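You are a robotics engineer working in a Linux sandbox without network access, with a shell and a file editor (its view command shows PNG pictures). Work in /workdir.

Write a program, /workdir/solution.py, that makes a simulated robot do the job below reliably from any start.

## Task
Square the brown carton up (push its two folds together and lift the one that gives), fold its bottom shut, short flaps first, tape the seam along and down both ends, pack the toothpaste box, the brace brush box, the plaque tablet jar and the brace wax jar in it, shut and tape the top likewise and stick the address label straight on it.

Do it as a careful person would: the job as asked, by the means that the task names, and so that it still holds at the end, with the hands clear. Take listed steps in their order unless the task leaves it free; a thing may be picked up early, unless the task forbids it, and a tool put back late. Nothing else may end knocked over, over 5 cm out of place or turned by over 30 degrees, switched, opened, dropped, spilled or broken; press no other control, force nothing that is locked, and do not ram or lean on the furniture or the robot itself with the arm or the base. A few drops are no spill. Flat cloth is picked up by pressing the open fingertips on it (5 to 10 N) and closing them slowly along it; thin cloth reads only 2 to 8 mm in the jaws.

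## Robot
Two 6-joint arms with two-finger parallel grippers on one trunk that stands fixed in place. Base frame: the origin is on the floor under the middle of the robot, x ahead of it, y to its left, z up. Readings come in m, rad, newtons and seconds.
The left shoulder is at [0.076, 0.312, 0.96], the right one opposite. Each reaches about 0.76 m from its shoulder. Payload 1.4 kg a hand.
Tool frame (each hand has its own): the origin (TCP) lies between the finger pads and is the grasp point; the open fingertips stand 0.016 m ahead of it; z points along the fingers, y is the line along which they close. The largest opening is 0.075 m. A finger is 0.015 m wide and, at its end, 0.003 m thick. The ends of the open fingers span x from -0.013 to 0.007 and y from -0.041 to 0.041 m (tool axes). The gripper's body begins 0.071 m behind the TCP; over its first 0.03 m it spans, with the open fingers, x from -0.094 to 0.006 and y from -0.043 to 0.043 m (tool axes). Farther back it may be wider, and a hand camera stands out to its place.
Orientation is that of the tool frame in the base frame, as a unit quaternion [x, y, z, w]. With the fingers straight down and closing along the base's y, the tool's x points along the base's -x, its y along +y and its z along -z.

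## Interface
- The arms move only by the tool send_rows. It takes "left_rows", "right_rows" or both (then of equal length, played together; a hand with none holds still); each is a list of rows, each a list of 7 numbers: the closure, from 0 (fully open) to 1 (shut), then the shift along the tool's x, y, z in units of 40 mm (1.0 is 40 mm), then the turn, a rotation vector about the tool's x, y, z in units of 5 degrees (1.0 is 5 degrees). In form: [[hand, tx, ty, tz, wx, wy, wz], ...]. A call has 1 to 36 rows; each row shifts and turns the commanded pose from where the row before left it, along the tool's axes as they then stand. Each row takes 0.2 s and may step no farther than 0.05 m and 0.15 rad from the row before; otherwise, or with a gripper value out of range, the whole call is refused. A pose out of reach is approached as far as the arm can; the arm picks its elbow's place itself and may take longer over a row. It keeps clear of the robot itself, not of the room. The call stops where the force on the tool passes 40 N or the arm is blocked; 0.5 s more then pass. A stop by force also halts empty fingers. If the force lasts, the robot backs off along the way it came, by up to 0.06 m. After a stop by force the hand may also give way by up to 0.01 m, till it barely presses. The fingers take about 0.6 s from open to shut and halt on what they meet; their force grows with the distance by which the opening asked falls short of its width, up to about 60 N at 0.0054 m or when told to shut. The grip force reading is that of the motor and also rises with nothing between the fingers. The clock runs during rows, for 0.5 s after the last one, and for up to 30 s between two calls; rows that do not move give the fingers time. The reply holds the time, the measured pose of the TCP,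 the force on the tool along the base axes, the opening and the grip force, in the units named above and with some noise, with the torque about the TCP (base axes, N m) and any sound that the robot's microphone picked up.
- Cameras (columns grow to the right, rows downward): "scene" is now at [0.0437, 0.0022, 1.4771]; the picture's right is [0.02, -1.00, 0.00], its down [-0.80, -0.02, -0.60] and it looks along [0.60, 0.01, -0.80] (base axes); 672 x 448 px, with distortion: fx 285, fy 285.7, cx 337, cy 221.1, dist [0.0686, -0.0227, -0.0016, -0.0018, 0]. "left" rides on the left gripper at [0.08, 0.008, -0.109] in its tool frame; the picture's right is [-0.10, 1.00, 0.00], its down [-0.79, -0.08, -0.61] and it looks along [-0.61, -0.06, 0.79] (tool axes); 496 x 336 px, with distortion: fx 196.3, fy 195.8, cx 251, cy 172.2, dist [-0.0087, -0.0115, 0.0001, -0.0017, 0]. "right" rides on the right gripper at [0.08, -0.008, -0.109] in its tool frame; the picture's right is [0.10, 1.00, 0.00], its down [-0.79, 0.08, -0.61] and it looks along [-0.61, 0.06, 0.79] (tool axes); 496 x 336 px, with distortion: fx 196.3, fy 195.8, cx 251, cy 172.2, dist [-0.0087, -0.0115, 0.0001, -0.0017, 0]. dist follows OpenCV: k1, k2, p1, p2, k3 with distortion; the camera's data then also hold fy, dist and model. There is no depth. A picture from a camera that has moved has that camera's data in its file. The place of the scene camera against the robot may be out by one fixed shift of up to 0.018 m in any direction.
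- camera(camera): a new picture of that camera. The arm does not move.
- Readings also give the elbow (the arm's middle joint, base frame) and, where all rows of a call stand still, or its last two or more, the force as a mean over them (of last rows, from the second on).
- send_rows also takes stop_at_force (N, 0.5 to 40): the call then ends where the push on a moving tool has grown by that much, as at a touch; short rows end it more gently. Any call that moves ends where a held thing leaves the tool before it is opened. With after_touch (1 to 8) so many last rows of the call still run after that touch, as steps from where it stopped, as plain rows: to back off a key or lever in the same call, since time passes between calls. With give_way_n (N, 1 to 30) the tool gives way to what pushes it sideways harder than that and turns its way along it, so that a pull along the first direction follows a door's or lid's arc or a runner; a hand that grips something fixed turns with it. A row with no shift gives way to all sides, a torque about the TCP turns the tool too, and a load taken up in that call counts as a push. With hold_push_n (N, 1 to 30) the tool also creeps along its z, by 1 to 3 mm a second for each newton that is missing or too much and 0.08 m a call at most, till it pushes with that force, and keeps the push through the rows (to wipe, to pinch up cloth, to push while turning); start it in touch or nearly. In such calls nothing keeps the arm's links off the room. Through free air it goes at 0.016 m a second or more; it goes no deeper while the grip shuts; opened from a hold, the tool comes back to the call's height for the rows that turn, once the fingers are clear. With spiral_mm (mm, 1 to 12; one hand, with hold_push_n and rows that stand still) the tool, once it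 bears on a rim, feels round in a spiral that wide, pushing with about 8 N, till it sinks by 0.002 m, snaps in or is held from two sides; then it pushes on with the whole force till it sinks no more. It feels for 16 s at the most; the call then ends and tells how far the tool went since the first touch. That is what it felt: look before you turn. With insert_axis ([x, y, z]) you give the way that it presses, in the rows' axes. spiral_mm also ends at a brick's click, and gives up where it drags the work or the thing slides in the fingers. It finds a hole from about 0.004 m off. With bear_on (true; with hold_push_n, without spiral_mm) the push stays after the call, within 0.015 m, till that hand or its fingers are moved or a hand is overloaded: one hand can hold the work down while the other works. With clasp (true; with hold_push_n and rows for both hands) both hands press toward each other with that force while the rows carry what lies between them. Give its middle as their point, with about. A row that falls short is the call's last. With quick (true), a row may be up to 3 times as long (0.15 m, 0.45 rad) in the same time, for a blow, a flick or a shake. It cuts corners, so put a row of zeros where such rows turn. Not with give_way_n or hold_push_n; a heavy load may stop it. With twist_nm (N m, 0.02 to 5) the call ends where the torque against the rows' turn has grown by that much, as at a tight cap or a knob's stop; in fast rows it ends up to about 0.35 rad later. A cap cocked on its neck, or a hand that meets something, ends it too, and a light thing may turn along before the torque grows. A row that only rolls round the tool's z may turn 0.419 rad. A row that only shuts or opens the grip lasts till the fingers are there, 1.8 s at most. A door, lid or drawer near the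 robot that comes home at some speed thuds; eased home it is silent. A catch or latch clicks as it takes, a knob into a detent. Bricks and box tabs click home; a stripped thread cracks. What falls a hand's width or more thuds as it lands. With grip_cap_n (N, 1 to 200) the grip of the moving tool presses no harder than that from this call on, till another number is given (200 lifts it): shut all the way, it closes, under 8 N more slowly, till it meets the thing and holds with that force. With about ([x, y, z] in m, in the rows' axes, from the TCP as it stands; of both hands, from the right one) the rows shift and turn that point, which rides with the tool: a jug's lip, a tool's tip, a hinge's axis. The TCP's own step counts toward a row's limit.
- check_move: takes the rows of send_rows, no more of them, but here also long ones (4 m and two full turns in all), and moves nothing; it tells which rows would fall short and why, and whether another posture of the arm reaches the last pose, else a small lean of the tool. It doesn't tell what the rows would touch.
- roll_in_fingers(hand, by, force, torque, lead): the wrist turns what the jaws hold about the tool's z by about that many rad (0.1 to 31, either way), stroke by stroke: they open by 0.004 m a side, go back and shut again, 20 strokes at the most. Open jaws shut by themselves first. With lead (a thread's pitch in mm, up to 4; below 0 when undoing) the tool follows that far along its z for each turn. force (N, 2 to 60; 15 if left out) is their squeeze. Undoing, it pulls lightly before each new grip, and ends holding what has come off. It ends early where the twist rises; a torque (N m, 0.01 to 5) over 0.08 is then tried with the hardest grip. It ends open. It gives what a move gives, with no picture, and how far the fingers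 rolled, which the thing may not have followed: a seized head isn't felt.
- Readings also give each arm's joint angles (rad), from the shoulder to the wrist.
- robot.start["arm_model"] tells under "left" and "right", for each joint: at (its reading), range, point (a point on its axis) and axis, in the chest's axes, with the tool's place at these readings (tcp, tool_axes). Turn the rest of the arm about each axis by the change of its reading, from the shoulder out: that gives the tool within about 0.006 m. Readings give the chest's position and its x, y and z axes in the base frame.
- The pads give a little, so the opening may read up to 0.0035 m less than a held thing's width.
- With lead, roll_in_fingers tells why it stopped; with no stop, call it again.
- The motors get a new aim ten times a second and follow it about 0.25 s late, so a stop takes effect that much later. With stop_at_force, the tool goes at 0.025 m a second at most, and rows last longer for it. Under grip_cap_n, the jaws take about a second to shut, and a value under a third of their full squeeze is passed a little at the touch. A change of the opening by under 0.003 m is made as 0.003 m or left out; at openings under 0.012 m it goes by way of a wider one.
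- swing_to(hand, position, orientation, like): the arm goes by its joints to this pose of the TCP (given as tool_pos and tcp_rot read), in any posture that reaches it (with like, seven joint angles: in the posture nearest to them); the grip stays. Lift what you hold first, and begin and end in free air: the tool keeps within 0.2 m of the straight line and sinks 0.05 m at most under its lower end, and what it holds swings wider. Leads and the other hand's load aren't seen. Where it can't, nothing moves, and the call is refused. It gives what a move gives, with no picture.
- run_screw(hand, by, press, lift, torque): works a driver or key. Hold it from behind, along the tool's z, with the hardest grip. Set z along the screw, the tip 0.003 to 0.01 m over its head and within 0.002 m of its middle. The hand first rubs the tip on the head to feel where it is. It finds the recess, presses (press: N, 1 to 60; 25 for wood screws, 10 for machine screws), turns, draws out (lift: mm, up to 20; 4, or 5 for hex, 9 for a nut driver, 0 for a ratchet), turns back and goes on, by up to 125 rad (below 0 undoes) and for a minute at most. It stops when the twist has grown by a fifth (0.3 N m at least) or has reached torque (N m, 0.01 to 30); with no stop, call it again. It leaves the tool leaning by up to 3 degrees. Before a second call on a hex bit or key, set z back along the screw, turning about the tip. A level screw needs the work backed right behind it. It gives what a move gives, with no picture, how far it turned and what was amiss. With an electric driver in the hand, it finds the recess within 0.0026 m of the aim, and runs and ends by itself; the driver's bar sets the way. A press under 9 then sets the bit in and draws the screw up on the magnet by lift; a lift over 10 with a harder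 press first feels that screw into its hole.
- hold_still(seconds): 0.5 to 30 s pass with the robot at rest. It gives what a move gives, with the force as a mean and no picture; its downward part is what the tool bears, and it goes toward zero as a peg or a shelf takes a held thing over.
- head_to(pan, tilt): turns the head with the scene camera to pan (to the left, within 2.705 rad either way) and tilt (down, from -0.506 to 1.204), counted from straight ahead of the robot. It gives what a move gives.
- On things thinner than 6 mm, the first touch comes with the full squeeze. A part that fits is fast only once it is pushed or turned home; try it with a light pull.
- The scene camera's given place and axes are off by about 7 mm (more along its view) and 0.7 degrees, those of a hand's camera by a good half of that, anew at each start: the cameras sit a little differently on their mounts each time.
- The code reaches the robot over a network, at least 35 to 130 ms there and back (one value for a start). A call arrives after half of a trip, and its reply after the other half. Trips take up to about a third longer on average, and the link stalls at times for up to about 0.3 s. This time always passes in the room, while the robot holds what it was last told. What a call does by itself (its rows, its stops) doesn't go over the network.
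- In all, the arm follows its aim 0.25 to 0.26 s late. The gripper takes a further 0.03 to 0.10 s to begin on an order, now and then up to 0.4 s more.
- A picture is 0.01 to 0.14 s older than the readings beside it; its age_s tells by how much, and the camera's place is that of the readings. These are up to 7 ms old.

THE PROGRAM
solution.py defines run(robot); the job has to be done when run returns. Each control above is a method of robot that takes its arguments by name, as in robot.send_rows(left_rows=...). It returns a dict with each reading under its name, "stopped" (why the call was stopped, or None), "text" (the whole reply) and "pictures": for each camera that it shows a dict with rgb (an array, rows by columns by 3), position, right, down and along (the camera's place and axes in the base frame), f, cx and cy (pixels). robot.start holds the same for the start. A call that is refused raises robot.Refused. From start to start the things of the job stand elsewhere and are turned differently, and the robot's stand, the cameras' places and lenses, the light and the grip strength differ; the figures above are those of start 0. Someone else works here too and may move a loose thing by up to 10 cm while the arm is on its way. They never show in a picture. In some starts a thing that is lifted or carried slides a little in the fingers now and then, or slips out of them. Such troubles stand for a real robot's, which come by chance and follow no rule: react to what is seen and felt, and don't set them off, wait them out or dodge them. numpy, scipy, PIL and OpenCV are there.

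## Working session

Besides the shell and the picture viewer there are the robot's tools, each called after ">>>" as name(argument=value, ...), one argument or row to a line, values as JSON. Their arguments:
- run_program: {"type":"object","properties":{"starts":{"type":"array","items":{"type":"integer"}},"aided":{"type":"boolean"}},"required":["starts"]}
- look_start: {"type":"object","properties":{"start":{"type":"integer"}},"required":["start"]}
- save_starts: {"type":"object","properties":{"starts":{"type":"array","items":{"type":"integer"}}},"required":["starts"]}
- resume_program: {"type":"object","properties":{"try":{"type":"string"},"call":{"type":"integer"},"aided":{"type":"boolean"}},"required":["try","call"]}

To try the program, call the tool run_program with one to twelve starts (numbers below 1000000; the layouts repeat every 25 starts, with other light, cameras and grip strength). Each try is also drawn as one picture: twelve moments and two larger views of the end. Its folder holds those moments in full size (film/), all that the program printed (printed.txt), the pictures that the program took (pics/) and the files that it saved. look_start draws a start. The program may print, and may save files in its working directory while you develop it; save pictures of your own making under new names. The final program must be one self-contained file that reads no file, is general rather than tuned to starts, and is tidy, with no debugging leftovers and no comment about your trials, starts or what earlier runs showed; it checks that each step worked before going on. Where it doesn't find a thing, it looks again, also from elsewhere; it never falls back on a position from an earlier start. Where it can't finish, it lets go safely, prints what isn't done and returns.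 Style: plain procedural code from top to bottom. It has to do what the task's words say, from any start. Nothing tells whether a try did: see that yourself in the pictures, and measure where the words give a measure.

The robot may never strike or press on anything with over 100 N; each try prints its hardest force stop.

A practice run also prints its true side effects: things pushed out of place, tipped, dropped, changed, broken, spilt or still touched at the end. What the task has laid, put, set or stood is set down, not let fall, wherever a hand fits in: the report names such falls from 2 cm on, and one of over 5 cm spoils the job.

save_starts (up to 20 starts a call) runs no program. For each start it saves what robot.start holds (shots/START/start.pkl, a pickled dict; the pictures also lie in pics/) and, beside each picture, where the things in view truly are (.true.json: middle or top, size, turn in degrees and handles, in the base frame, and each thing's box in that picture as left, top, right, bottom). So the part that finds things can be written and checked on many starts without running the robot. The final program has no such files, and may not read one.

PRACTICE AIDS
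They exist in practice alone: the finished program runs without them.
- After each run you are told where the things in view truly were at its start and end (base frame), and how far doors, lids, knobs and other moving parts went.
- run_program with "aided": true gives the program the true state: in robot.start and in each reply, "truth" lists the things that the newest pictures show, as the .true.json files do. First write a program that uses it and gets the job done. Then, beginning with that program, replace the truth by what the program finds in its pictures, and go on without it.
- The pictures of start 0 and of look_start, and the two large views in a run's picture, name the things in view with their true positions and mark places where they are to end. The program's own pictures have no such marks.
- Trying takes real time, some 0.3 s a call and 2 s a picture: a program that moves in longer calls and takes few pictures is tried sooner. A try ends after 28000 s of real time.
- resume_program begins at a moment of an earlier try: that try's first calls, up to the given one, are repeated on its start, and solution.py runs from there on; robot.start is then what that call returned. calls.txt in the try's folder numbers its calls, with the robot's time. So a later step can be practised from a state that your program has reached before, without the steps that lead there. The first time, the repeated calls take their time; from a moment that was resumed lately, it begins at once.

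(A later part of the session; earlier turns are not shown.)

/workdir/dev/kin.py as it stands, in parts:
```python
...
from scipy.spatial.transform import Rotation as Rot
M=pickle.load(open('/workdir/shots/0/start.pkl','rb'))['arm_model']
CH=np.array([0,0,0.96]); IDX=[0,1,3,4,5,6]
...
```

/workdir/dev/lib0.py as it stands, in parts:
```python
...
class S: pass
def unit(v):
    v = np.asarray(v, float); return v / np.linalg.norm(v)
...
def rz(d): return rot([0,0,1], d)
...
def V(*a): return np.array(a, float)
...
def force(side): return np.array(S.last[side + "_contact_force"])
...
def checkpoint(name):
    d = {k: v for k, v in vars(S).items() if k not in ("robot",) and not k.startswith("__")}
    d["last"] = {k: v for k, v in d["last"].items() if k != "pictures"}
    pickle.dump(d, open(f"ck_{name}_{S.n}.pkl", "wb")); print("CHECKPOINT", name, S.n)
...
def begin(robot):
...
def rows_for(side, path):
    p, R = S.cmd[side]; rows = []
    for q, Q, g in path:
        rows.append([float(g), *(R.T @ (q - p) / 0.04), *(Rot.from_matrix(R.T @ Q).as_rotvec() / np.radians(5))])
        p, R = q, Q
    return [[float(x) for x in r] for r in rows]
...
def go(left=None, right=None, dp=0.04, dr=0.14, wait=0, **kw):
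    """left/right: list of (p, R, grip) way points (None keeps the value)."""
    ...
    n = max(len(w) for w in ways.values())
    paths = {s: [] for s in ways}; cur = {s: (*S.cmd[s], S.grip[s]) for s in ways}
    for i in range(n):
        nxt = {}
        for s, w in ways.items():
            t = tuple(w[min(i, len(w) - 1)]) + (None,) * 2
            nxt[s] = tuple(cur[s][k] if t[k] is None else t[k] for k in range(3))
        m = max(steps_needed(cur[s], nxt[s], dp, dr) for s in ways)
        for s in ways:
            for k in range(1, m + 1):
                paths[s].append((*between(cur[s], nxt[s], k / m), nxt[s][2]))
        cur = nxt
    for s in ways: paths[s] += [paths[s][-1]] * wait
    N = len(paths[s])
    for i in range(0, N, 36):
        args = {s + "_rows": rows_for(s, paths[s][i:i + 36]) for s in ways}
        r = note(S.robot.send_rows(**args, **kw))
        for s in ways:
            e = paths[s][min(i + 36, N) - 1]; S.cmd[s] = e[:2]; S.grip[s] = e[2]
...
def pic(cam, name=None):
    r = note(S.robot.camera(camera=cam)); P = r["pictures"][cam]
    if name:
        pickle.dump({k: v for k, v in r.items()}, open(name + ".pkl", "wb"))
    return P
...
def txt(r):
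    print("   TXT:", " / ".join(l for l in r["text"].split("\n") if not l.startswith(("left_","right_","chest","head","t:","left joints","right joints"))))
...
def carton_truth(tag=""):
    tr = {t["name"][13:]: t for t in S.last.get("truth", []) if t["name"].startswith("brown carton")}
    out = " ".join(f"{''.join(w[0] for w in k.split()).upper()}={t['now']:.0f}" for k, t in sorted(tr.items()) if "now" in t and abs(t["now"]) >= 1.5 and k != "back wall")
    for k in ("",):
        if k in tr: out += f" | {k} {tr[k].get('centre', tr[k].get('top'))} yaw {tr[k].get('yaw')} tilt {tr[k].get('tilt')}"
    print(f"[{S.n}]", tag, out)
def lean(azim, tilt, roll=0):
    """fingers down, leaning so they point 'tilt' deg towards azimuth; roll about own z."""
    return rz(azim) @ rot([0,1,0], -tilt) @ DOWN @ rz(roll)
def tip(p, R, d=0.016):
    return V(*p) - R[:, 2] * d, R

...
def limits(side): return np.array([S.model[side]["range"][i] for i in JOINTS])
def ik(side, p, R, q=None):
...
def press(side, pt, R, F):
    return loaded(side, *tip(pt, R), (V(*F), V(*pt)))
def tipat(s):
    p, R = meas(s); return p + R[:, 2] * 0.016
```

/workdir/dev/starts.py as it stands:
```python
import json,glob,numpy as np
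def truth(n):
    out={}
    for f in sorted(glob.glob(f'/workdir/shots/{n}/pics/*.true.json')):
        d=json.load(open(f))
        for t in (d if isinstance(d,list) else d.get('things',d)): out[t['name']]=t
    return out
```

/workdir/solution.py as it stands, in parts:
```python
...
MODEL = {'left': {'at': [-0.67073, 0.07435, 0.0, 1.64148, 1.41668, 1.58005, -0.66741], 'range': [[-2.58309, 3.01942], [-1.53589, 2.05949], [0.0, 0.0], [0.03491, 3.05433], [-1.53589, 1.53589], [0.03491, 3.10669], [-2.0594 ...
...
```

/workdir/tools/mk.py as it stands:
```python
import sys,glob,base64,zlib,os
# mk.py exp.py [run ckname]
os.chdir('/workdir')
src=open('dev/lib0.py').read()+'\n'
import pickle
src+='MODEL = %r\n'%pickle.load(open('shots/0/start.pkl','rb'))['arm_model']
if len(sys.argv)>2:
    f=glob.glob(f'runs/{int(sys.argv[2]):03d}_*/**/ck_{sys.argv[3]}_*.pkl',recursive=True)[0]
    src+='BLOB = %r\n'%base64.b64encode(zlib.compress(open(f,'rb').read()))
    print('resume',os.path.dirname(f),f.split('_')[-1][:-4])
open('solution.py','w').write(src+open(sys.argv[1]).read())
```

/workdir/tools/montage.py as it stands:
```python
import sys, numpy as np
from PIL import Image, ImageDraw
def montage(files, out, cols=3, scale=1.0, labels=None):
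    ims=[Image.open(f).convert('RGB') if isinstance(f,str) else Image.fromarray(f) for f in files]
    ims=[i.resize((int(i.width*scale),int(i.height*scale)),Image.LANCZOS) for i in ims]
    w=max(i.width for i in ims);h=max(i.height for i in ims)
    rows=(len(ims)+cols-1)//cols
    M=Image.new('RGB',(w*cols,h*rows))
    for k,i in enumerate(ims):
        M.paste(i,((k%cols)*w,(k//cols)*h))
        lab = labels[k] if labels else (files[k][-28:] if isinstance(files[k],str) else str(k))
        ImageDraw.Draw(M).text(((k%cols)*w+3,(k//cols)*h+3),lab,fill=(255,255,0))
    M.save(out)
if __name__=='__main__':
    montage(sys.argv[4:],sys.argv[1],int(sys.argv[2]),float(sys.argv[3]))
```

```bash
cd /workdir && python3 - <<'E'
import sys; sys.path.insert(0,'dev')
exec(open('dev/lib0.py').read())
from starts import truth
S.model=pickle.load(open('shots/0/start.pkl','rb'))['arm_model']
def ok(s,p,R):
    q,e=ik(s,*tip(p,R)); L=limits(s); return 'X' if e>2e-3 else str(int(np.degrees(np.minimum(q-L[:,0],L[:,1]-q).min())))
for n in range(20):
    T=truth(n); t=T.get('brown carton')
    g=T.get('red tape gun',{}); tr=T.get('white goods tray',{}); lb=T.get('address label',{})
    if t is None:
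        k=[k for k in T if 'carton' in k]; print(n,'-',[(q[13:],T[q].get('centre',T[q].get('top'))[:2]) for q in k][:2],lb.get('centre')); continue
    c=V(*t['centre']); c[2]=.74; G=rz(t['yaw']+90); W=lambda *v:c+G@V(*v)
    print(n,t['centre'][:2],t['yaw']+90,'gun',g.get('centre',[0,0])[:2],g.get('yaw'),'tray',tr.get('centre',[0,0])[:2],tr.get('yaw'),'lab',lb.get('centre',[0,0])[:2],lb.get('yaw'),'|',*[ok('left',W(-0.108,y,0.003),G@lean(a,l,0)) for y,a,l in((-0.06,0,35),(0.03,0,30),(0.03,0,40),(0.03,-25,45))],ok('right',W(-0.135,-0.11,0.005),G@lean(0,15,0)))
E
```

```text
0 [0.487, 0.011] 5.0 gun [0, 0] None tray [0, 0] None lab [0.503, -0.472] -88.0 | 58 62 54 40 57
1 [0.454, 0.01] 0.0 gun [0.463, -0.299] 2.0 tray [0.461, 0.251] -91.0 lab [0.452, -0.475] -99.0 | 58 53 45 32 50
2 [0.43, -0.012] 13.0 gun [0, 0] None tray [0, 0] None lab [0.426, -0.485] -94.0 | 45 50 47 43 42
3 [0.452, 0.008] -11.0 gun [0, 0] None tray [0, 0] None lab [0.483, -0.469] -89.0 | 59 47 38 29 51
4 - [('inside', [0.484, 0.11]), ('back bottom flap', [0.457, -0.033])] [0.514, -0.378, 0.815]
5 [0.494, 0.009] 10.0 gun [0.502, -0.303] -2.0 tray [0, 0] None lab [0.503, -0.472] -94.0 | 56 63 53 45 59
6 - [('inside', [0.378, 0.054]), ('left bottom flap', [0.336, 0.079])] [0.509, -0.435, 0.815]
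7 [0.526, 0.094] 14.0 gun [0.545, -0.209] 3.0 tray [0, 0] None lab [0.427, -0.38] -88.0 | 58 59 52 38 59
8 [0.458, 0.038] 18.0 gun [0, 0] None tray [0.51, 0.29] -90.0 lab [0.531, -0.434] -83.0 | 46 52 50 40 57
9 [0.381, -0.007] 4.0 gun [0, 0] None tray [0.41, 0.24] -90.0 lab [0.422, -0.474] -89.0 | 49 50 46 30 33
10 [0.496, 0.056] 11.0 gun [0.502, -0.26] 6.0 tray [0, 0] None lab [0.445, -0.432] -95.0 | 57 58 51 37 66
11 [0.465, 0.02] 0.0 gun [0.454, -0.288] 7.0 tray [0, 0] None lab [0.421, -0.47] -96.0 | 59 53 45 32 54
12 [0.408, -0.007] -4.0 gun [0.47, -0.32] -1.0 tray [0, 0] None lab [0.408, -0.468] -92.0 | 57 47 40 27 39
13 [0.471, -0.002] 9.0 gun [0, 0] None tray [0, 0] None lab [0.412, -0.482] -91.0 | 55 62 52 43 52
14 [0.505, 0.009] 5.0 gun [0, 0] None tray [0, 0] None lab [0.507, -0.484] -94.0 | 58 65 57 44 61
15 [0.515, 0.02] 0.0 gun [0.518, -0.315] 4.0 tray [0.51, 0.24] -90.0 lab [0.431, -0.486] -92.0 | 61 62 53 41 65
16 [0.415, 0.02] 0.0 gun [0, 0] None tray [0.41, 0.24] -90.0 lab [0.359, -0.48] -90.0 | 57 45 38 25 44
17 [0.441, -0.041] 10.0 gun [0, 0] None tray [0, 0] None lab [0.396, -0.533] -81.0 | 48 53 50 49 40
18 [0.508, 0.019] -1.0 gun [0, 0] None tray [0, 0] None lab [0.548, -0.487] -85.0 | 61 61 51 40 63
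19 [0.371, -0.003] 6.0 gun [0.393, -0.344] -2.0 tray [0, 0] None lab [0.409, -0.491] -92.0 | 45 50 46 30 31
```

```bash
cd /workdir && cat > dev/e1.py <<'E'
def run(robot):
    begin(robot); S.log=[]
    t = S.truth["brown carton"]; c = V(*t["centre"]); c[2]=0.74; G = rz(t["yaw"]+90)
    W = lambda *v: c + G @ V(*v)
    loc=lambda s: G.T@(tipat(s)-c)
    mm=lambda s: np.round(loc(s)*1000).astype(int)
    def tr(tag): pic("scene"); carton_truth(f"{tag} L{mm('left')} R{mm('right')} {np.round(force('left'))}{np.round(force('right'))}")
    RL = G@lean(-80,35,-90); RR = G@lean(0,12,0); yf=-0.11
    go(left=[tip(W(0.02,-0.03,0.2),RL)+(1,),tip(W(0.02,-0.03,0.035),RL)], right=[tip(W(-0.14,yf,0.2),RR)+(1,),tip(W(-0.14,yf,0.03),RR)])
    go(left=press("left",W(0.02,-0.03,0.012),RL,(0,0,-12)), right=tip(W(-0.14,yf,0.005),RR),dp=0.005)
    z=0.005+(0.005-loc("right")[2])*0.7
    def flap(ph,F,below):
        a=np.radians(ph); u=V(-np.cos(a),0,np.sin(a))
        return press("right",W(*(V(-0.0505-0.006,yf,z)+0.07*u-V(0,0,below))),RR,G@(-u*F))
    go(right=flap(0,3,0),dp=0.005); tr("touch")
    go(right=[flap(15,3,0),flap(30,3,0)],dp=0.006); tr("30")
    go(right=[flap(50,2,0.003),flap(70,1,0.01),flap(90,0,0.015)],dp=0.008); tr("90")
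    go(left=tip(W(0.02,0.0,0.12),RL),right=[tip(W(-0.14,yf,0.07),RR),tip(W(-0.1,-0.255,0.12),RR)],dp=0.03); tr("rest")
    RL=G@lean(-10,38,0); RR=G@lean(0,25,0); x=-0.025
    go(left=[tip(W(-0.12,-0.02,0.12),RL),tip(W(-0.105,-0.065,0.03),RL)],right=[tip(W(x,-0.255,0.1),RR),tip(W(x,-0.255,0.03),RR)],dp=0.03)
    go(left=press("left",W(-0.105,-0.065,0.004),RL,(0,0,-12)),right=tip(W(x,-0.255,z-0.002),RR),dp=0.005); tr("pin")
    def arc(th,F,out=0):
        a=np.radians(th); C=V(x,-0.1-0.14*np.cos(a),0.0035+0.14*np.sin(a))
        return press("right",W(*(C+V(0,-0.006-out,-0.005-0.015*th/90))),RR,G@unit(V(x,0.1,0)-C)*F)
    go(right=[arc(2,4),arc(10,4),arc(20,4)],dp=0.006); tr("20")
    go(right=[arc(a,3) for a in (32,45,58,70)],dp=0.012); tr("70")
    go(right=arc(45,0,0.005),dp=0.015); tr("rest")
    go(left=[tip(W(-0.105,-0.065,0.025),RL),tip(W(-0.108,0.02,0.025),RL)],dp=0.02); go(left=press("left",W(-0.108,0.02,0.004),RL,(0,0,-12)),dp=0.005)
    checkpoint("a")
    for top in (105,112,118):
        go(right=[arc(a,2) for a in (60,75,90,top)],dp=0.012); tr(f"top{top}")
        go(right=arc(78,0,0.01),dp=0.015); tr("rest")
        if S.truth["brown carton left wall"]["now"]>88: break
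E
python3 tools/mk.py dev/e1.py
```

```text
(no output)
```

>>> run_program(
  starts=[1],
  aided=true,
)

```text
start 1: the program ran to its end; ended at 57 s after 33 calls; force stops 0; side effects: none; picture: runs/018_start1/film.png
truly, at the start (base frame, m): brown carton middle [0.454, 0.01, 0.742], turned -90.0 degrees; toothpaste box middle [0.559, 0.249, 0.759], turned -91.0 degrees; brown carton inside top [0.409, 0.01, 0.813], turned -90.0 degrees; brace brush box middle [0.476, 0.251, 0.755], turned -91.0 degrees; plaque tablet jar middle [0.382, 0.292, 0.764], turned -91.0 degrees; brace wax jar middle [0.381, 0.214, 0.76], turned -91.0 degrees; address label middle [0.452, -0.475, 0.815], turned -99.0 degrees; folded teal t-shirt middle [0.444, 0.482, 0.792], turned -90.0 degrees; folded teal t-shirt middle [0.445, 0.483, 0.771], turned -89.0 degrees; label feeder middle [0.483, -0.479, 0.777], turned -99.0 degrees; folded teal t-shirt middle [0.449, 0.476, 0.75], turned -91.0 degrees; red tape gun middle [0.463, -0.299, 0.769], turned 2.0 degrees; brown carton back bottom flap middle [0.368, -0.13, 0.751], turned to 0.0 degrees (shut 90.0, open 0.0); white goods tray middle [0.461, 0.251, 0.745], turned -91.0 degrees; brown carton back wall middle [0.454, -0.13, 0.751], turned to 178.0 degrees (shut 90.0, open 0.0)
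truly, at the end (base frame, m): brown carton middle [0.471, 0.033, 0.742], turned -104.0 degrees; toothpaste box middle [0.559, 0.249, 0.759], turned -91.0 degrees; brown carton inside top [0.428, 0.044, 0.814], turned -104.0 degrees; brace brush box middle [0.476, 0.251, 0.755], turned -91.0 degrees; plaque tablet jar middle [0.382, 0.292, 0.764], turned -91.0 degrees; brace wax jar middle [0.381, 0.214, 0.76], turned -91.0 degrees; address label middle [0.452, -0.475, 0.815], turned -99.0 degrees; brown carton front bottom flap middle [0.388, 0.054, 0.743], turned to 1.2 degrees (shut 90.0, open 0.0); brown carton left bottom flap middle [0.399, 0.082, 0.749], turned to -0.9 degrees (shut 90.0, open 0.0); brown carton back wall middle [0.438, -0.103, 0.751], turned to 178.0 degrees (shut 90.0, open 0.0); brown carton back bottom flap middle [0.354, -0.082, 0.75], turned to 0.6 degrees (shut 90.0, open 0.0); brown carton left wall middle [0.479, 0.062, 0.748], turned to 2.0 degrees (shut 90.0, open 0.0); brown carton back top flap middle [0.522, -0.124, 0.751], turned to 0.0 degrees (shut 90.0, open 0.0); red tape gun middle [0.463, -0.299, 0.769], turned 2.0 degrees; brown carton left top flap middle [0.559, 0.042, 0.748], turned to 0.0 degrees (shut 90.0, open 0.0); brown carton front top flap middle [0.555, 0.012, 0.742], turned to 0.0 degrees (shut 90.0, open 0.0)
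truly, parts that move: brown carton back bottom flap turns from 90 (shut) to 0 (open) degrees: 0 at the start, -1.3 to 2.2 on the way, 0.6 at the end; brown carton back wall turns from 90 (shut) to 0 (open) degrees: 178 at the start, 178 to 178 on the way, 178 at the end; brown carton left wall turns from 90 (shut) to 0 (open) degrees: 2 at the start, 2 to 2 on the way, 2 at the end; brown carton front top flap turns from 90 (shut) to 0 (open) degrees: 0 at the start, 0 to 0 on the way, 0 at the end; brown carton left top flap turns from 90 (shut) to 0 (open) degrees: 0 at the start, 0 to 0 on the way, 0 at the end; brown carton front bottom flap turns from 90 (shut) to 0 (open) degrees: 0 at the start, 0 to 1.3 on the way, 1.2 at the end; brown carton left bottom flap turns from 90 (shut) to 0 (open) degrees: 0 at the start, -1 to 0 on the way, -0.9 at the end; brown carton back top flap turns from 90 (shut) to 0 (open) degrees: 0 at the start, 0 to 0 on the way, 0 at the end
[4] touch L[ 14 -25  18] R[-128 -109    6] [-3.  1. 15.][-4. -0.  1.] LW=2 |  [0.454, 0.01, 0.742] yaw -90.0 tilt 0
[6] 30 L[ 14 -25  18] R[-103 -106   38] [-1.  1. 15.][ 1. -0.  0.] LW=2 |  [0.454, 0.01, 0.742] yaw -89.0 tilt 0
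[8] 90 L[ 14 -25  18] R[ -57 -110   60] [-1.  1. 15.][-2. -1. -0.] LW=2 |  [0.455, 0.01, 0.742] yaw -89.0 tilt 0
[10] rest L[ 17   0 115] R[-102 -256  117] [-1.  0. -1.][ 1.  1. -1.] LW=2 |  [0.449, 0.014, 0.742] yaw -88.0 tilt 0
[13] pin L[-111  -60   17] R[ -24 -254    6] [-5.  2. 22.][-2.  1.  4.] LW=2 |  [0.449, 0.014, 0.742] yaw -88.0 tilt 0
[15] 20 L[-111  -60   17] R[ -26 -221   41] [-5.  2. 20.][-0.  0. -1.] BBF=2 LW=2 |  [0.449, 0.014, 0.743] yaw -89.0 tilt 0
[17] 70 L[-111  -60   17] R[ -28 -141  117] [-5.  1. 21.][-2. -0. -0.] BBF=2 LW=2 |  [0.45, 0.014, 0.743] yaw -89.0 tilt 0
[19] rest L[-111  -60   17] R[ -27 -209   88] [-5.  2. 21.][-0.  1.  1.] BBF=2 LW=2 |  [0.45, 0.014, 0.743] yaw -89.0 tilt 0
   TXT: left hand out of reach, approached as far as the arm can: row 10 (row 10: the arm would meet the robot's body; short by 0.005 m and 0.017 rad)
CHECKPOINT a 21
[23] top105 L[-121   30    9] R[-29 -62 114] [-2.  0.  8.][-1. -0. -1.] LW=2 |  [0.471, 0.033, 0.742] yaw -104.0 tilt 0
[25] rest L[-121   30    9] R[ -26 -145  120] [-2.  1.  8.][1. 1. 1.] LW=2 |  [0.471, 0.033, 0.742] yaw -104.0 tilt 0
[27] top112 L[-121   30    9] R[-28 -47 109] [-2.  1.  8.][-2. -1.  0.] LW=2 |  [0.471, 0.033, 0.742] yaw -104.0 tilt 0
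[29] rest L[-121   30    9] R[ -27 -145  121] [-2.  1.  7.][2. 1. 0.] LW=2 |  [0.471, 0.033, 0.742] yaw -104.0 tilt 0
   TXT: right hand out of reach, approached as far as the arm can: row 15 (row 15: the arm would meet the other arm; short by 0.012 m and 0.0 rad)
[31] top118 L[-121   30    9] R[-29 -47 105] [-2.  1.  8.][-1. -1.  1.] LW=2 |  [0.471, 0.033, 0.742] yaw -104.0 tilt 0
[33] rest L[-121   30    9] R[ -26 -144  120] [-2.  2.  7.][-0.  0.  0.] LW=2 |  [0.471, 0.033, 0.742] yaw -104.0 tilt 0
```

```bash
cd /workdir && python3 tools/last.py -k scene -i 0,1,2,4,7,9 -c 3 -s 2 --crop 200,60,460,260; ls runs/018_start1/film
```

```text
/workdir/runs/018_start1 6
00_0s.png
01_11s.png
02_13s.png
03_19s.png
04_26s.png
05_29s.png
06_34s.png
07_40s.png
08_45s.png
09_51s.png
10_55s.png
11_57s.png
```

View /workdir/tmp/m.png

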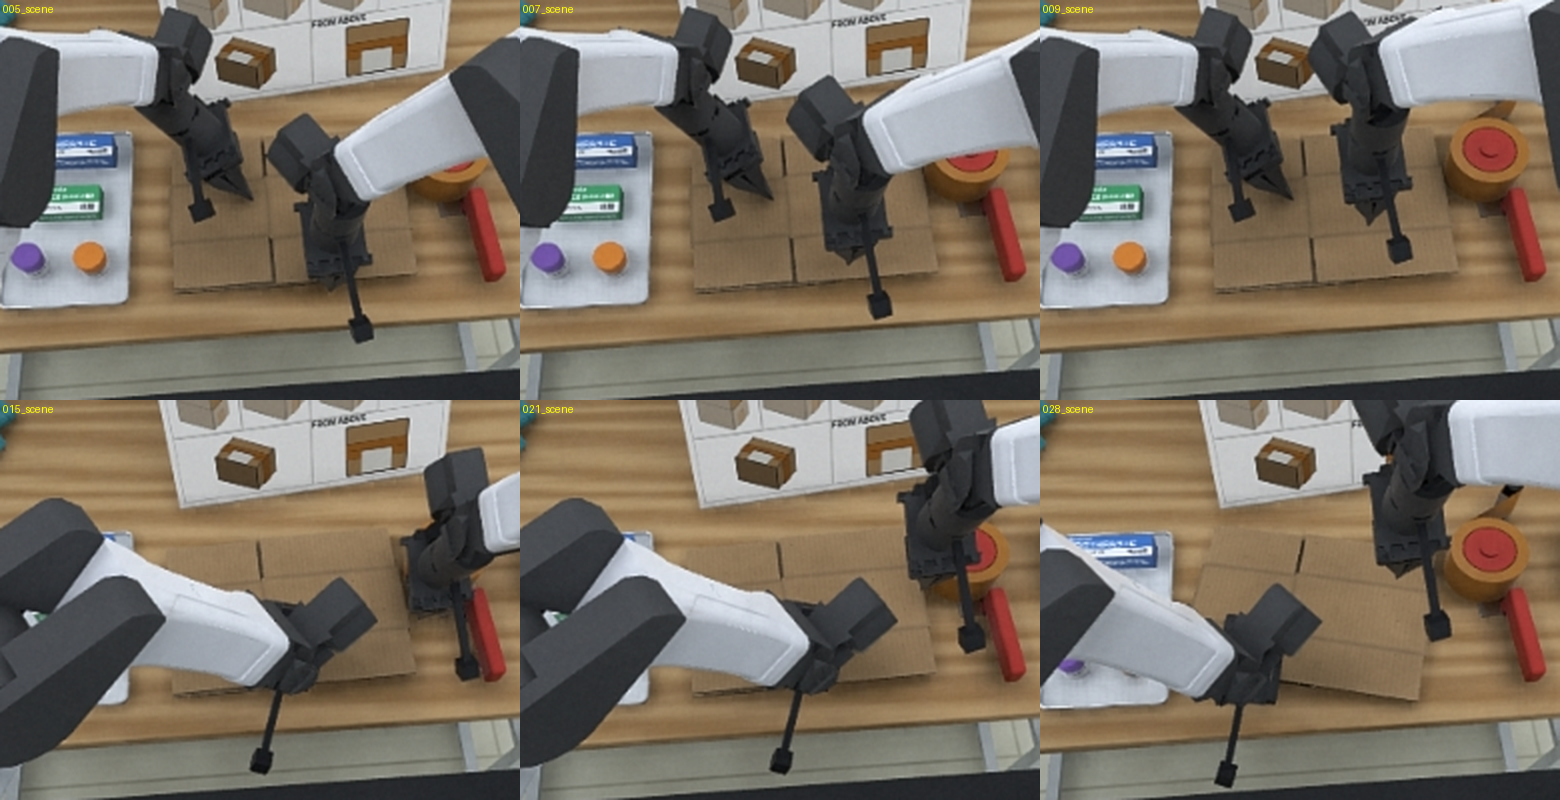

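View /workdir/runs/018_start1/film.png

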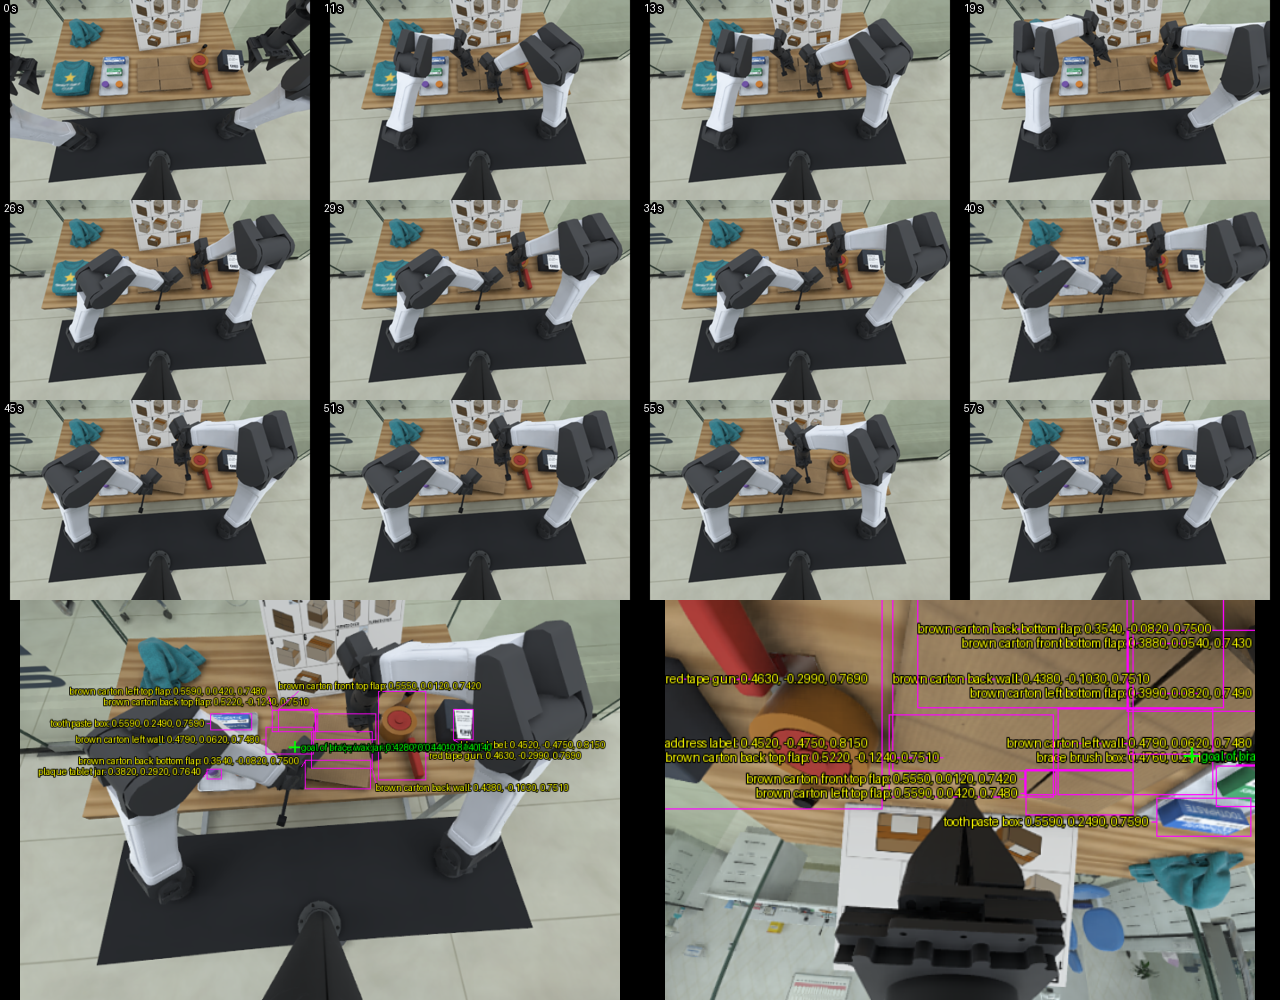

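```bash
cd /workdir
cat > dev/e1.py <<'E'
def run(robot):
    begin(robot); S.log=[]; S.model=MODEL
    t = S.truth["brown carton"]; c = V(*t["centre"]); c[2]=0.74; G = rz(t["yaw"]+90)
    W = lambda *v: c + G @ V(*v)
    loc=lambda s: G.T@(tipat(s)-c)
    RL = G@lean(-80,35,-90); yf=-0.11
    go(left=[tip(W(0.02,-0.03,0.1),RL)+(1,),tip(W(0.02,-0.03,0.035),RL)])
    go(left=press("left",W(0.02,-0.03,0.012),RL,(0,0,-15)),dp=0.005)
    for name,R0,hs in (("x25",lean(0,25,0),(0.001,0.004)),("y0",lean(0,0,90),(0.001,0.005)),("y15",lean(0,15,90),(0.001,0.005)),("y30",lean(0,30,90),(0.001,0.004))):
        RR=G@R0
        go(right=tip(W(-0.14,yf,0.04),RR),dp=0.02); go(right=tip(W(-0.14,yf,-0.008),RR),dp=0.005); z0=loc("right")[2]
        for h in hs:
            z=z0+h
            for k in range(2):
                go(right=tip(W(-0.14,yf,z),RR),dp=0.01); z+=(z0+h-loc("right")[2])*0.7
            go(right=press("right",W(-0.125,yf,z),RR,G@V(5,0,0)),dp=0.005); a=loc("right")*1000; F=force("right")
            go(right=press("right",W(-0.123,yf,z+0.016),RR,G@V(5,0,0)),dp=0.004); b=loc("right")*1000; pic("scene")
            T=S.truth
            print(f"{name} z0={z0*1000:.1f} h={h} a={np.round(a[[0,2]],1)} F={F} b={np.round(b[[0,2]],1)}",[(k,T.get(f"brown carton {k} bottom flap",{}).get("now")) for k in ("back","right","front")])
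            go(right=tip(W(-0.145,yf,0.02),RR),dp=0.02)
E
python3 tools/mk.py dev/e1.py 8 a
```

```text
resume runs/008_start1 15
```

>>> resume_program(
  try="runs/008_start1",
  call=15,
  aided=true,
)

```text
start 1: the program ran to its end; ended at 79 s after 58 calls; force stops 0; side effects: pk carton left is still touched; picture: runs/019_start1/film.png
truly, at the start (base frame, m): brown carton middle [0.454, 0.01, 0.742], turned -90.0 degrees; toothpaste box middle [0.559, 0.249, 0.759], turned -91.0 degrees; brown carton inside top [0.409, 0.01, 0.813], turned -90.0 degrees; brace brush box middle [0.476, 0.251, 0.755], turned -91.0 degrees; plaque tablet jar middle [0.382, 0.292, 0.764], turned -91.0 degrees; brace wax jar middle [0.381, 0.214, 0.76], turned -91.0 degrees; address label middle [0.452, -0.475, 0.815], turned -99.0 degrees; folded teal t-shirt middle [0.444, 0.482, 0.792], turned -90.0 degrees; folded teal t-shirt middle [0.445, 0.483, 0.771], turned -89.0 degrees; label feeder middle [0.483, -0.479, 0.777], turned -99.0 degrees; folded teal t-shirt middle [0.449, 0.476, 0.75], turned -91.0 degrees; red tape gun middle [0.463, -0.299, 0.769], turned 2.0 degrees; brown carton back bottom flap middle [0.368, -0.13, 0.751], turned to 0.0 degrees (shut 90.0, open 0.0); white goods tray middle [0.461, 0.251, 0.745], turned -91.0 degrees; brown carton back wall middle [0.454, -0.13, 0.751], turned to 178.0 degrees (shut 90.0, open 0.0)
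truly, at the end (base frame, m): brown carton middle [0.401, 0.036, 0.742], turned -86.0 degrees; toothpaste box middle [0.559, 0.249, 0.759], turned -91.0 degrees; brown carton inside top [0.356, 0.033, 0.813], turned -86.0 degrees; brace brush box middle [0.476, 0.251, 0.755], turned -91.0 degrees; plaque tablet jar middle [0.382, 0.292, 0.764], turned -91.0 degrees; brace wax jar middle [0.381, 0.214, 0.76], turned -91.0 degrees; address label middle [0.452, -0.475, 0.815], turned -99.0 degrees; brown carton left wall middle [0.399, 0.066, 0.748], turned to 2.0 degrees (shut 90.0, open 0.0); brown carton back bottom flap middle [0.324, -0.109, 0.751], turned to 0.0 degrees (shut 90.0, open 0.0); brown carton front top flap middle [0.487, 0.041, 0.742], turned to 0.0 degrees (shut 90.0, open 0.0); brown carton left top flap middle [0.481, 0.071, 0.748], turned to 0.0 degrees (shut 90.0, open 0.0); brown carton front bottom flap middle [0.315, 0.031, 0.742], turned to 0.0 degrees (shut 90.0, open 0.0); brown carton left bottom flap middle [0.317, 0.061, 0.748], turned to 0.0 degrees (shut 90.0, open 0.0); brown carton back wall middle [0.41, -0.104, 0.751], turned to 178.0 degrees (shut 90.0, open 0.0); brown carton back top flap middle [0.496, -0.098, 0.751], turned to 0.0 degrees (shut 90.0, open 0.0); white goods tray middle [0.461, 0.251, 0.745], turned -91.0 degrees
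truly, parts that move: brown carton back bottom flap turns from 90 (shut) to 0 (open) degrees: 0 at the start, 0 to 0 on the way, 0 at the end; brown carton back wall turns from 90 (shut) to 0 (open) degrees: 178 at the start, 178 to 178 on the way, 178 at the end; brown carton left wall turns from 90 (shut) to 0 (open) degrees: 2 at the start, 2 to 2 on the way, 2 at the end; brown carton left bottom flap turns from 90 (shut) to 0 (open) degrees: 0 at the start, 0 to 0 on the way, 0 at the end; brown carton front bottom flap turns from 90 (shut) to 0 (open) degrees: 0 at the start, 0 to 0 on the way, 0 at the end; brown carton left top flap turns from 90 (shut) to 0 (open) degrees: 0 at the start, 0 to 0 on the way, 0 at the end; brown carton back top flap turns from 90 (shut) to 0 (open) degrees: 0 at the start, 0 to 0 on the way, 0 at the end; brown carton front top flap turns from 90 (shut) to 0 (open) degrees: 0 at the start, 0 to 0 on the way, 0 at the end
 the arm can: row 2 (row 2: joint 6 at its end (1 is at the shoulder); short by 0.004 m and 0.035 rad)
y15 z0=40.6 h=0.005 a=[-111.7   44.2] F=[ 0.7  0.8 -0.3] b=[-108.8   46.7] [('back', 0.0), ('right', None), ('front', 0.0)]
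   TXT: right hand out of reach, approached as far as the arm can: row 1 (row 1: joint 6 at its end (1 is at the shoulder); short by 0.014 m and 0.035 rad)
   TXT: right hand out of reach, approached as far as the arm can: row 1 (row 1: joint 6 at its end (1 is at the shoulder); short by 0.013 m and 0.105 rad)
   TXT: right hand out of reach, approached as far as the arm can: row 2 (row 2: joint 6 at its end (1 is at the shoulder); short by 0.006 m and 0.035 rad)
   TXT: right hand out of reach, approached as far as the arm can: row 1 (row 1: joint 6 at its end (1 is at the shoulder); short by 0.009 m and 0.07 rad)
   TXT: right hand out of reach, approached as far as the arm can: row 1 (row 1: joint 6 at its end (1 is at the shoulder); short by 0.009 m and 0.07 rad)
   TXT: right hand out of reach, approached as far as the arm can: row 1 (row 1: joint 6 at its end (1 is at the shoulder); short by 0.004 m and 0.052 rad)
   TXT: right hand out of reach, approached as far as the arm can: row 5 (row 5: joint 6 at its end (1 is at the shoulder); short by 0.003 m and 0.035 rad)
y30 z0=41.8 h=0.001 a=[-110.6   42.2] F=[ 1.3  0.4 -0.3] b=[-104.1   48. ] [('back', 0.0), ('right', None), ('front', 0.0)]
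   TXT: right hand out of reach, approached as far as the arm can: row 1 (row 1: joint 6 at its end (1 is at the shoulder); short by 0.018 m and 0.07 rad)
   TXT: right hand out of reach, approached as far as the arm can: row 1 (row 1: joint 6 at its end (1 is at the shoulder); short by 0.008 m and 0.035 rad)
   TXT: right hand out of reach, approached as far as the arm can: row 1 (row 1: joint 6 at its end (1 is at the shoulder); short by 0.008 m and 0.035 rad)
   TXT: right hand out of reach, approached as far as the arm can: row 1 (row 1: joint 6 at its end (1 is at the shoulder); short by 0.005 m and 0.052 rad)
   TXT: right hand out of reach, approached as far as the arm can: row 1 (row 1: joint 6 at its end (1 is at the shoulder); short by 0.003 m and 0.017 rad)
y30 z0=41.8 h=0.004 a=[-105.1   47.9] F=[ 1.5 -0.4 -2. ] b=[-103.5   49.5] [('back', 0.0), ('right', None), ('front', 0.0)]
   TXT: right hand out of reach, approached as far as the arm can: row 1 (row 1: joint 6 at its end (1 is at the shoulder); short by 0.017 m and 0.052 rad)
```

```bash
cd /workdir && grep -v TXT runs/019_start1/printed.txt | head -5 | cut -c1-200
python3 - <<'E'
s=open('/workdir/dev/lib0.py').read()
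s=s.replace('''            txt(r)
            for s in ways:
                if s + " hand out of reach"''','''            txt(r); S.misses = getattr(S, "misses", 0) + 1
            if S.misses > 2: raise SystemExit("too many out of reach")
            for s in ways:
                if s + " hand out of reach"''')
open('/workdir/dev/lib0.py','w').write(s)
s=open('/workdir/dev/e1.py').read()
s=s.replace("lean(0,0,90)","lean(0,0,-90)").replace("lean(0,15,90)","lean(0,15,-90)").replace("lean(0,30,90)","lean(0,30,-90)").replace("W(0.02,-0.03,0.1)","W(0.02,-0.03,0.2)").replace("go(right=tip(W(-0.14,yf,0.04),RR),dp=0.02);","go(right=tip(W(-0.14,yf,0.1),RR)+(1,)); go(right=tip(W(-0.14,yf,0.03),RR),dp=0.02);")
open('/workdir/dev/e1.py','w').write(s)
exec(open('/workdir/dev/lib0.py').read())
S.model=pickle.load(open('/workdir/shots/0/start.pkl','rb'))['arm_model']
for R in (lean(0,0,-90),lean(0,15,-90),lean(0,30,-90),lean(0,30,90)):
    q,e=ik('right',*tip(V(0.314,-0.1,0.745),R)); print(np.degrees(q).round(),e,R[:,0].round(2))
E
python3 tools/mk.py dev/e1.py
```

```text
x25 z0=45.3 h=0.001 a=[-122.2   46.1] F=[0.1 0.5 0. ] b=[-91.3  77.7] [('back', 0.0), ('right', None), ('front', 0.0)]
x25 z0=45.3 h=0.004 a=[-96.4  64.4] F=[ 0.6  1.2 -0.2] b=[-95.   77.5] [('back', 0.0), ('right', None), ('front', 0.0)]
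y0 z0=36.6 h=0.001 a=[-131.4   36.5] F=[-0.2  0.5  1.4] b=[-125.9   39.1] [('back', 0.0), ('right', None), ('front', 0.0)]
y0 z0=36.6 h=0.005 a=[-121.1   41.3] F=[ 0.2  0.6 -1.2] b=[-113.8   45.6] [('back', 0.0), ('right', None), ('front', 0.0)]
y15 z0=40.6 h=0.001 a=[-115.4   40.8] F=[-0.9  0.6 -1. ] b=[-112.    43.4] [('back', 0.0), ('right', None), ('front', 0.0)]
[ 44.  35. 113.  32.  90. -46.] 1.4422889381230856e-06 [-0. -1.  0.]
[ 50.  29. 126.  15. 101. -41.] 4.058594751345278e-06 [-0. -1. -0.]
[ 56.  28. 136.  -2. 115. -38.] 2.9067221353934116e-05 [-0. -1. -0.]
[ 44.  20. 154. -16. 110. 118.] 0.04089602028472001 [-0.  1. -0.]
```

```bash
cd /workdir && python3 - <<'E'
s=open('/workdir/dev/e1.py').read()
s=s.replace("    RL = G@lean(-80","""    res=[]
    for side,sg in (("right",-1),):
      for y in (-0.45,-0.3,-0.15,0.0,0.1):
        for ln in (0,20,40,60,85):
          for z in (0.75,0.9):
            for roll in (0,-90):
              R=lean(0,ln,roll); path=[(*tip(V(0.45+0.002*ln,y,0.95),R),0)]+[(*tip(V(0.45+0.002*ln-0.015*k,y,z),R),0) for k in range(26)]
              try: r=robot.check_move(right_rows=rows_for(side,path)); res.append((side,path,r["text"],{k:v for k,v in r.items() if k!="text"}))
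              except robot.Refused as e: res.append((side,path,"REF "+str(e),{}))
    pickle.dump(res,open("probe.pkl","wb"))
    RL = G@lean(-80""")
open('/workdir/dev/e1.py','w').write(s)
E
python3 tools/mk.py dev/e1.py
```

```text
(no output)
```

>>> run_program(
  starts=[1],
  aided=true,
)

```text
start 1: the program crashed; ended at 36 s after 111 calls; force stops 0; side effects: pk carton left is still touched; picture: runs/020_start1/film.png
truly, at the start (base frame, m): brown carton middle [0.454, 0.01, 0.742], turned -90.0 degrees; toothpaste box middle [0.559, 0.249, 0.759], turned -91.0 degrees; brown carton inside top [0.409, 0.01, 0.813], turned -90.0 degrees; brace brush box middle [0.476, 0.251, 0.755], turned -91.0 degrees; plaque tablet jar middle [0.382, 0.292, 0.764], turned -91.0 degrees; brace wax jar middle [0.381, 0.214, 0.76], turned -91.0 degrees; address label middle [0.452, -0.475, 0.815], turned -99.0 degrees; folded teal t-shirt middle [0.444, 0.482, 0.792], turned -90.0 degrees; folded teal t-shirt middle [0.445, 0.483, 0.771], turned -89.0 degrees; label feeder middle [0.483, -0.479, 0.777], turned -99.0 degrees; folded teal t-shirt middle [0.449, 0.476, 0.75], turned -91.0 degrees; red tape gun middle [0.463, -0.299, 0.769], turned 2.0 degrees; brown carton back bottom flap middle [0.368, -0.13, 0.751], turned to 0.0 degrees (shut 90.0, open 0.0); white goods tray middle [0.461, 0.251, 0.745], turned -91.0 degrees; brown carton back wall middle [0.454, -0.13, 0.751], turned to 178.0 degrees (shut 90.0, open 0.0)
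truly, at the end (base frame, m): brown carton middle [0.454, 0.01, 0.742], turned -90.0 degrees; toothpaste box middle [0.559, 0.249, 0.759], turned -91.0 degrees; brown carton inside top [0.409, 0.01, 0.813], turned -90.0 degrees; brace brush box middle [0.476, 0.251, 0.755], turned -91.0 degrees; plaque tablet jar middle [0.382, 0.292, 0.764], turned -91.0 degrees; brace wax jar middle [0.381, 0.214, 0.76], turned -91.0 degrees; address label middle [0.452, -0.475, 0.815], turned -99.0 degrees; brown carton left wall middle [0.454, 0.04, 0.748], turned to 2.0 degrees (shut 90.0, open 0.0); brown carton back bottom flap middle [0.368, -0.13, 0.751], turned to 0.0 degrees (shut 90.0, open 0.0); brown carton front top flap middle [0.54, 0.01, 0.742], turned to 0.0 degrees (shut 90.0, open 0.0); brown carton left top flap middle [0.536, 0.04, 0.748], turned to 0.0 degrees (shut 90.0, open 0.0); brown carton right bottom flap middle [0.372, -0.16, 0.744], turned to -0.0 degrees (shut 90.0, open 0.0); brown carton front bottom flap middle [0.367, 0.01, 0.742], turned to 0.0 degrees (shut 90.0, open 0.0); brown carton left bottom flap middle [0.371, 0.04, 0.748], turned to 0.0 degrees (shut 90.0, open 0.0); brown carton back wall middle [0.454, -0.13, 0.751], turned to 178.0 degrees (shut 90.0, open 0.0); brown carton back top flap middle [0.54, -0.13, 0.751], turned to 0.0 degrees (shut 90.0, open 0.0)
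truly, parts that move: brown carton back bottom flap turns from 90 (shut) to 0 (open) degrees: 0 at the start, 0 to 0 on the way, 0 at the end; brown carton back wall turns from 90 (shut) to 0 (open) degrees: 178 at the start, 178 to 178 on the way, 178 at the end; brown carton left wall turns from 90 (shut) to 0 (open) degrees: 2 at the start, 2 to 2 on the way, 2 at the end; brown carton front top flap turns from 90 (shut) to 0 (open) degrees: 0 at the start, 0 to 0 on the way, 0 at the end; brown carton left top flap turns from 90 (shut) to 0 (open) degrees: 0 at the start, 0 to 0 on the way, 0 at the end; brown carton front bottom flap turns from 90 (shut) to 0 (open) degrees: 0 at the start, 0 to 0 on the way, 0 at the end; brown carton left bottom flap turns from 90 (shut) to 0 (open) degrees: 0 at the start, 0 to 0 on the way, 0 at the end; brown carton back top flap turns from 90 (shut) to 0 (open) degrees: 0 at the start, 0 to 0 on the way, 0 at the end
   TXT: right hand out of reach, approached as far as the arm can: row 4 (row 4: the arm would meet the robot's body; short by 0.008 m and 0.0 rad)
   TXT: right hand out of reach, approached as far as the arm can: row 1 (row 1: the arm would meet the robot's body; short by 0.004 m and 0.0 rad)
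x25 z0=38.1 h=0.001 a=[-91.4  56.6] F=[-0.7 -1.3 -0.8] b=[-90.6  68.8] [('back', 0.0), ('right', None), ('front', 0.0)]
   TXT: right hand out of reach, approached as far as the arm can: row 4 (row 4: the arm would meet the robot's body; short by 0.011 m and 0.017 rad)
too many out of reach
```

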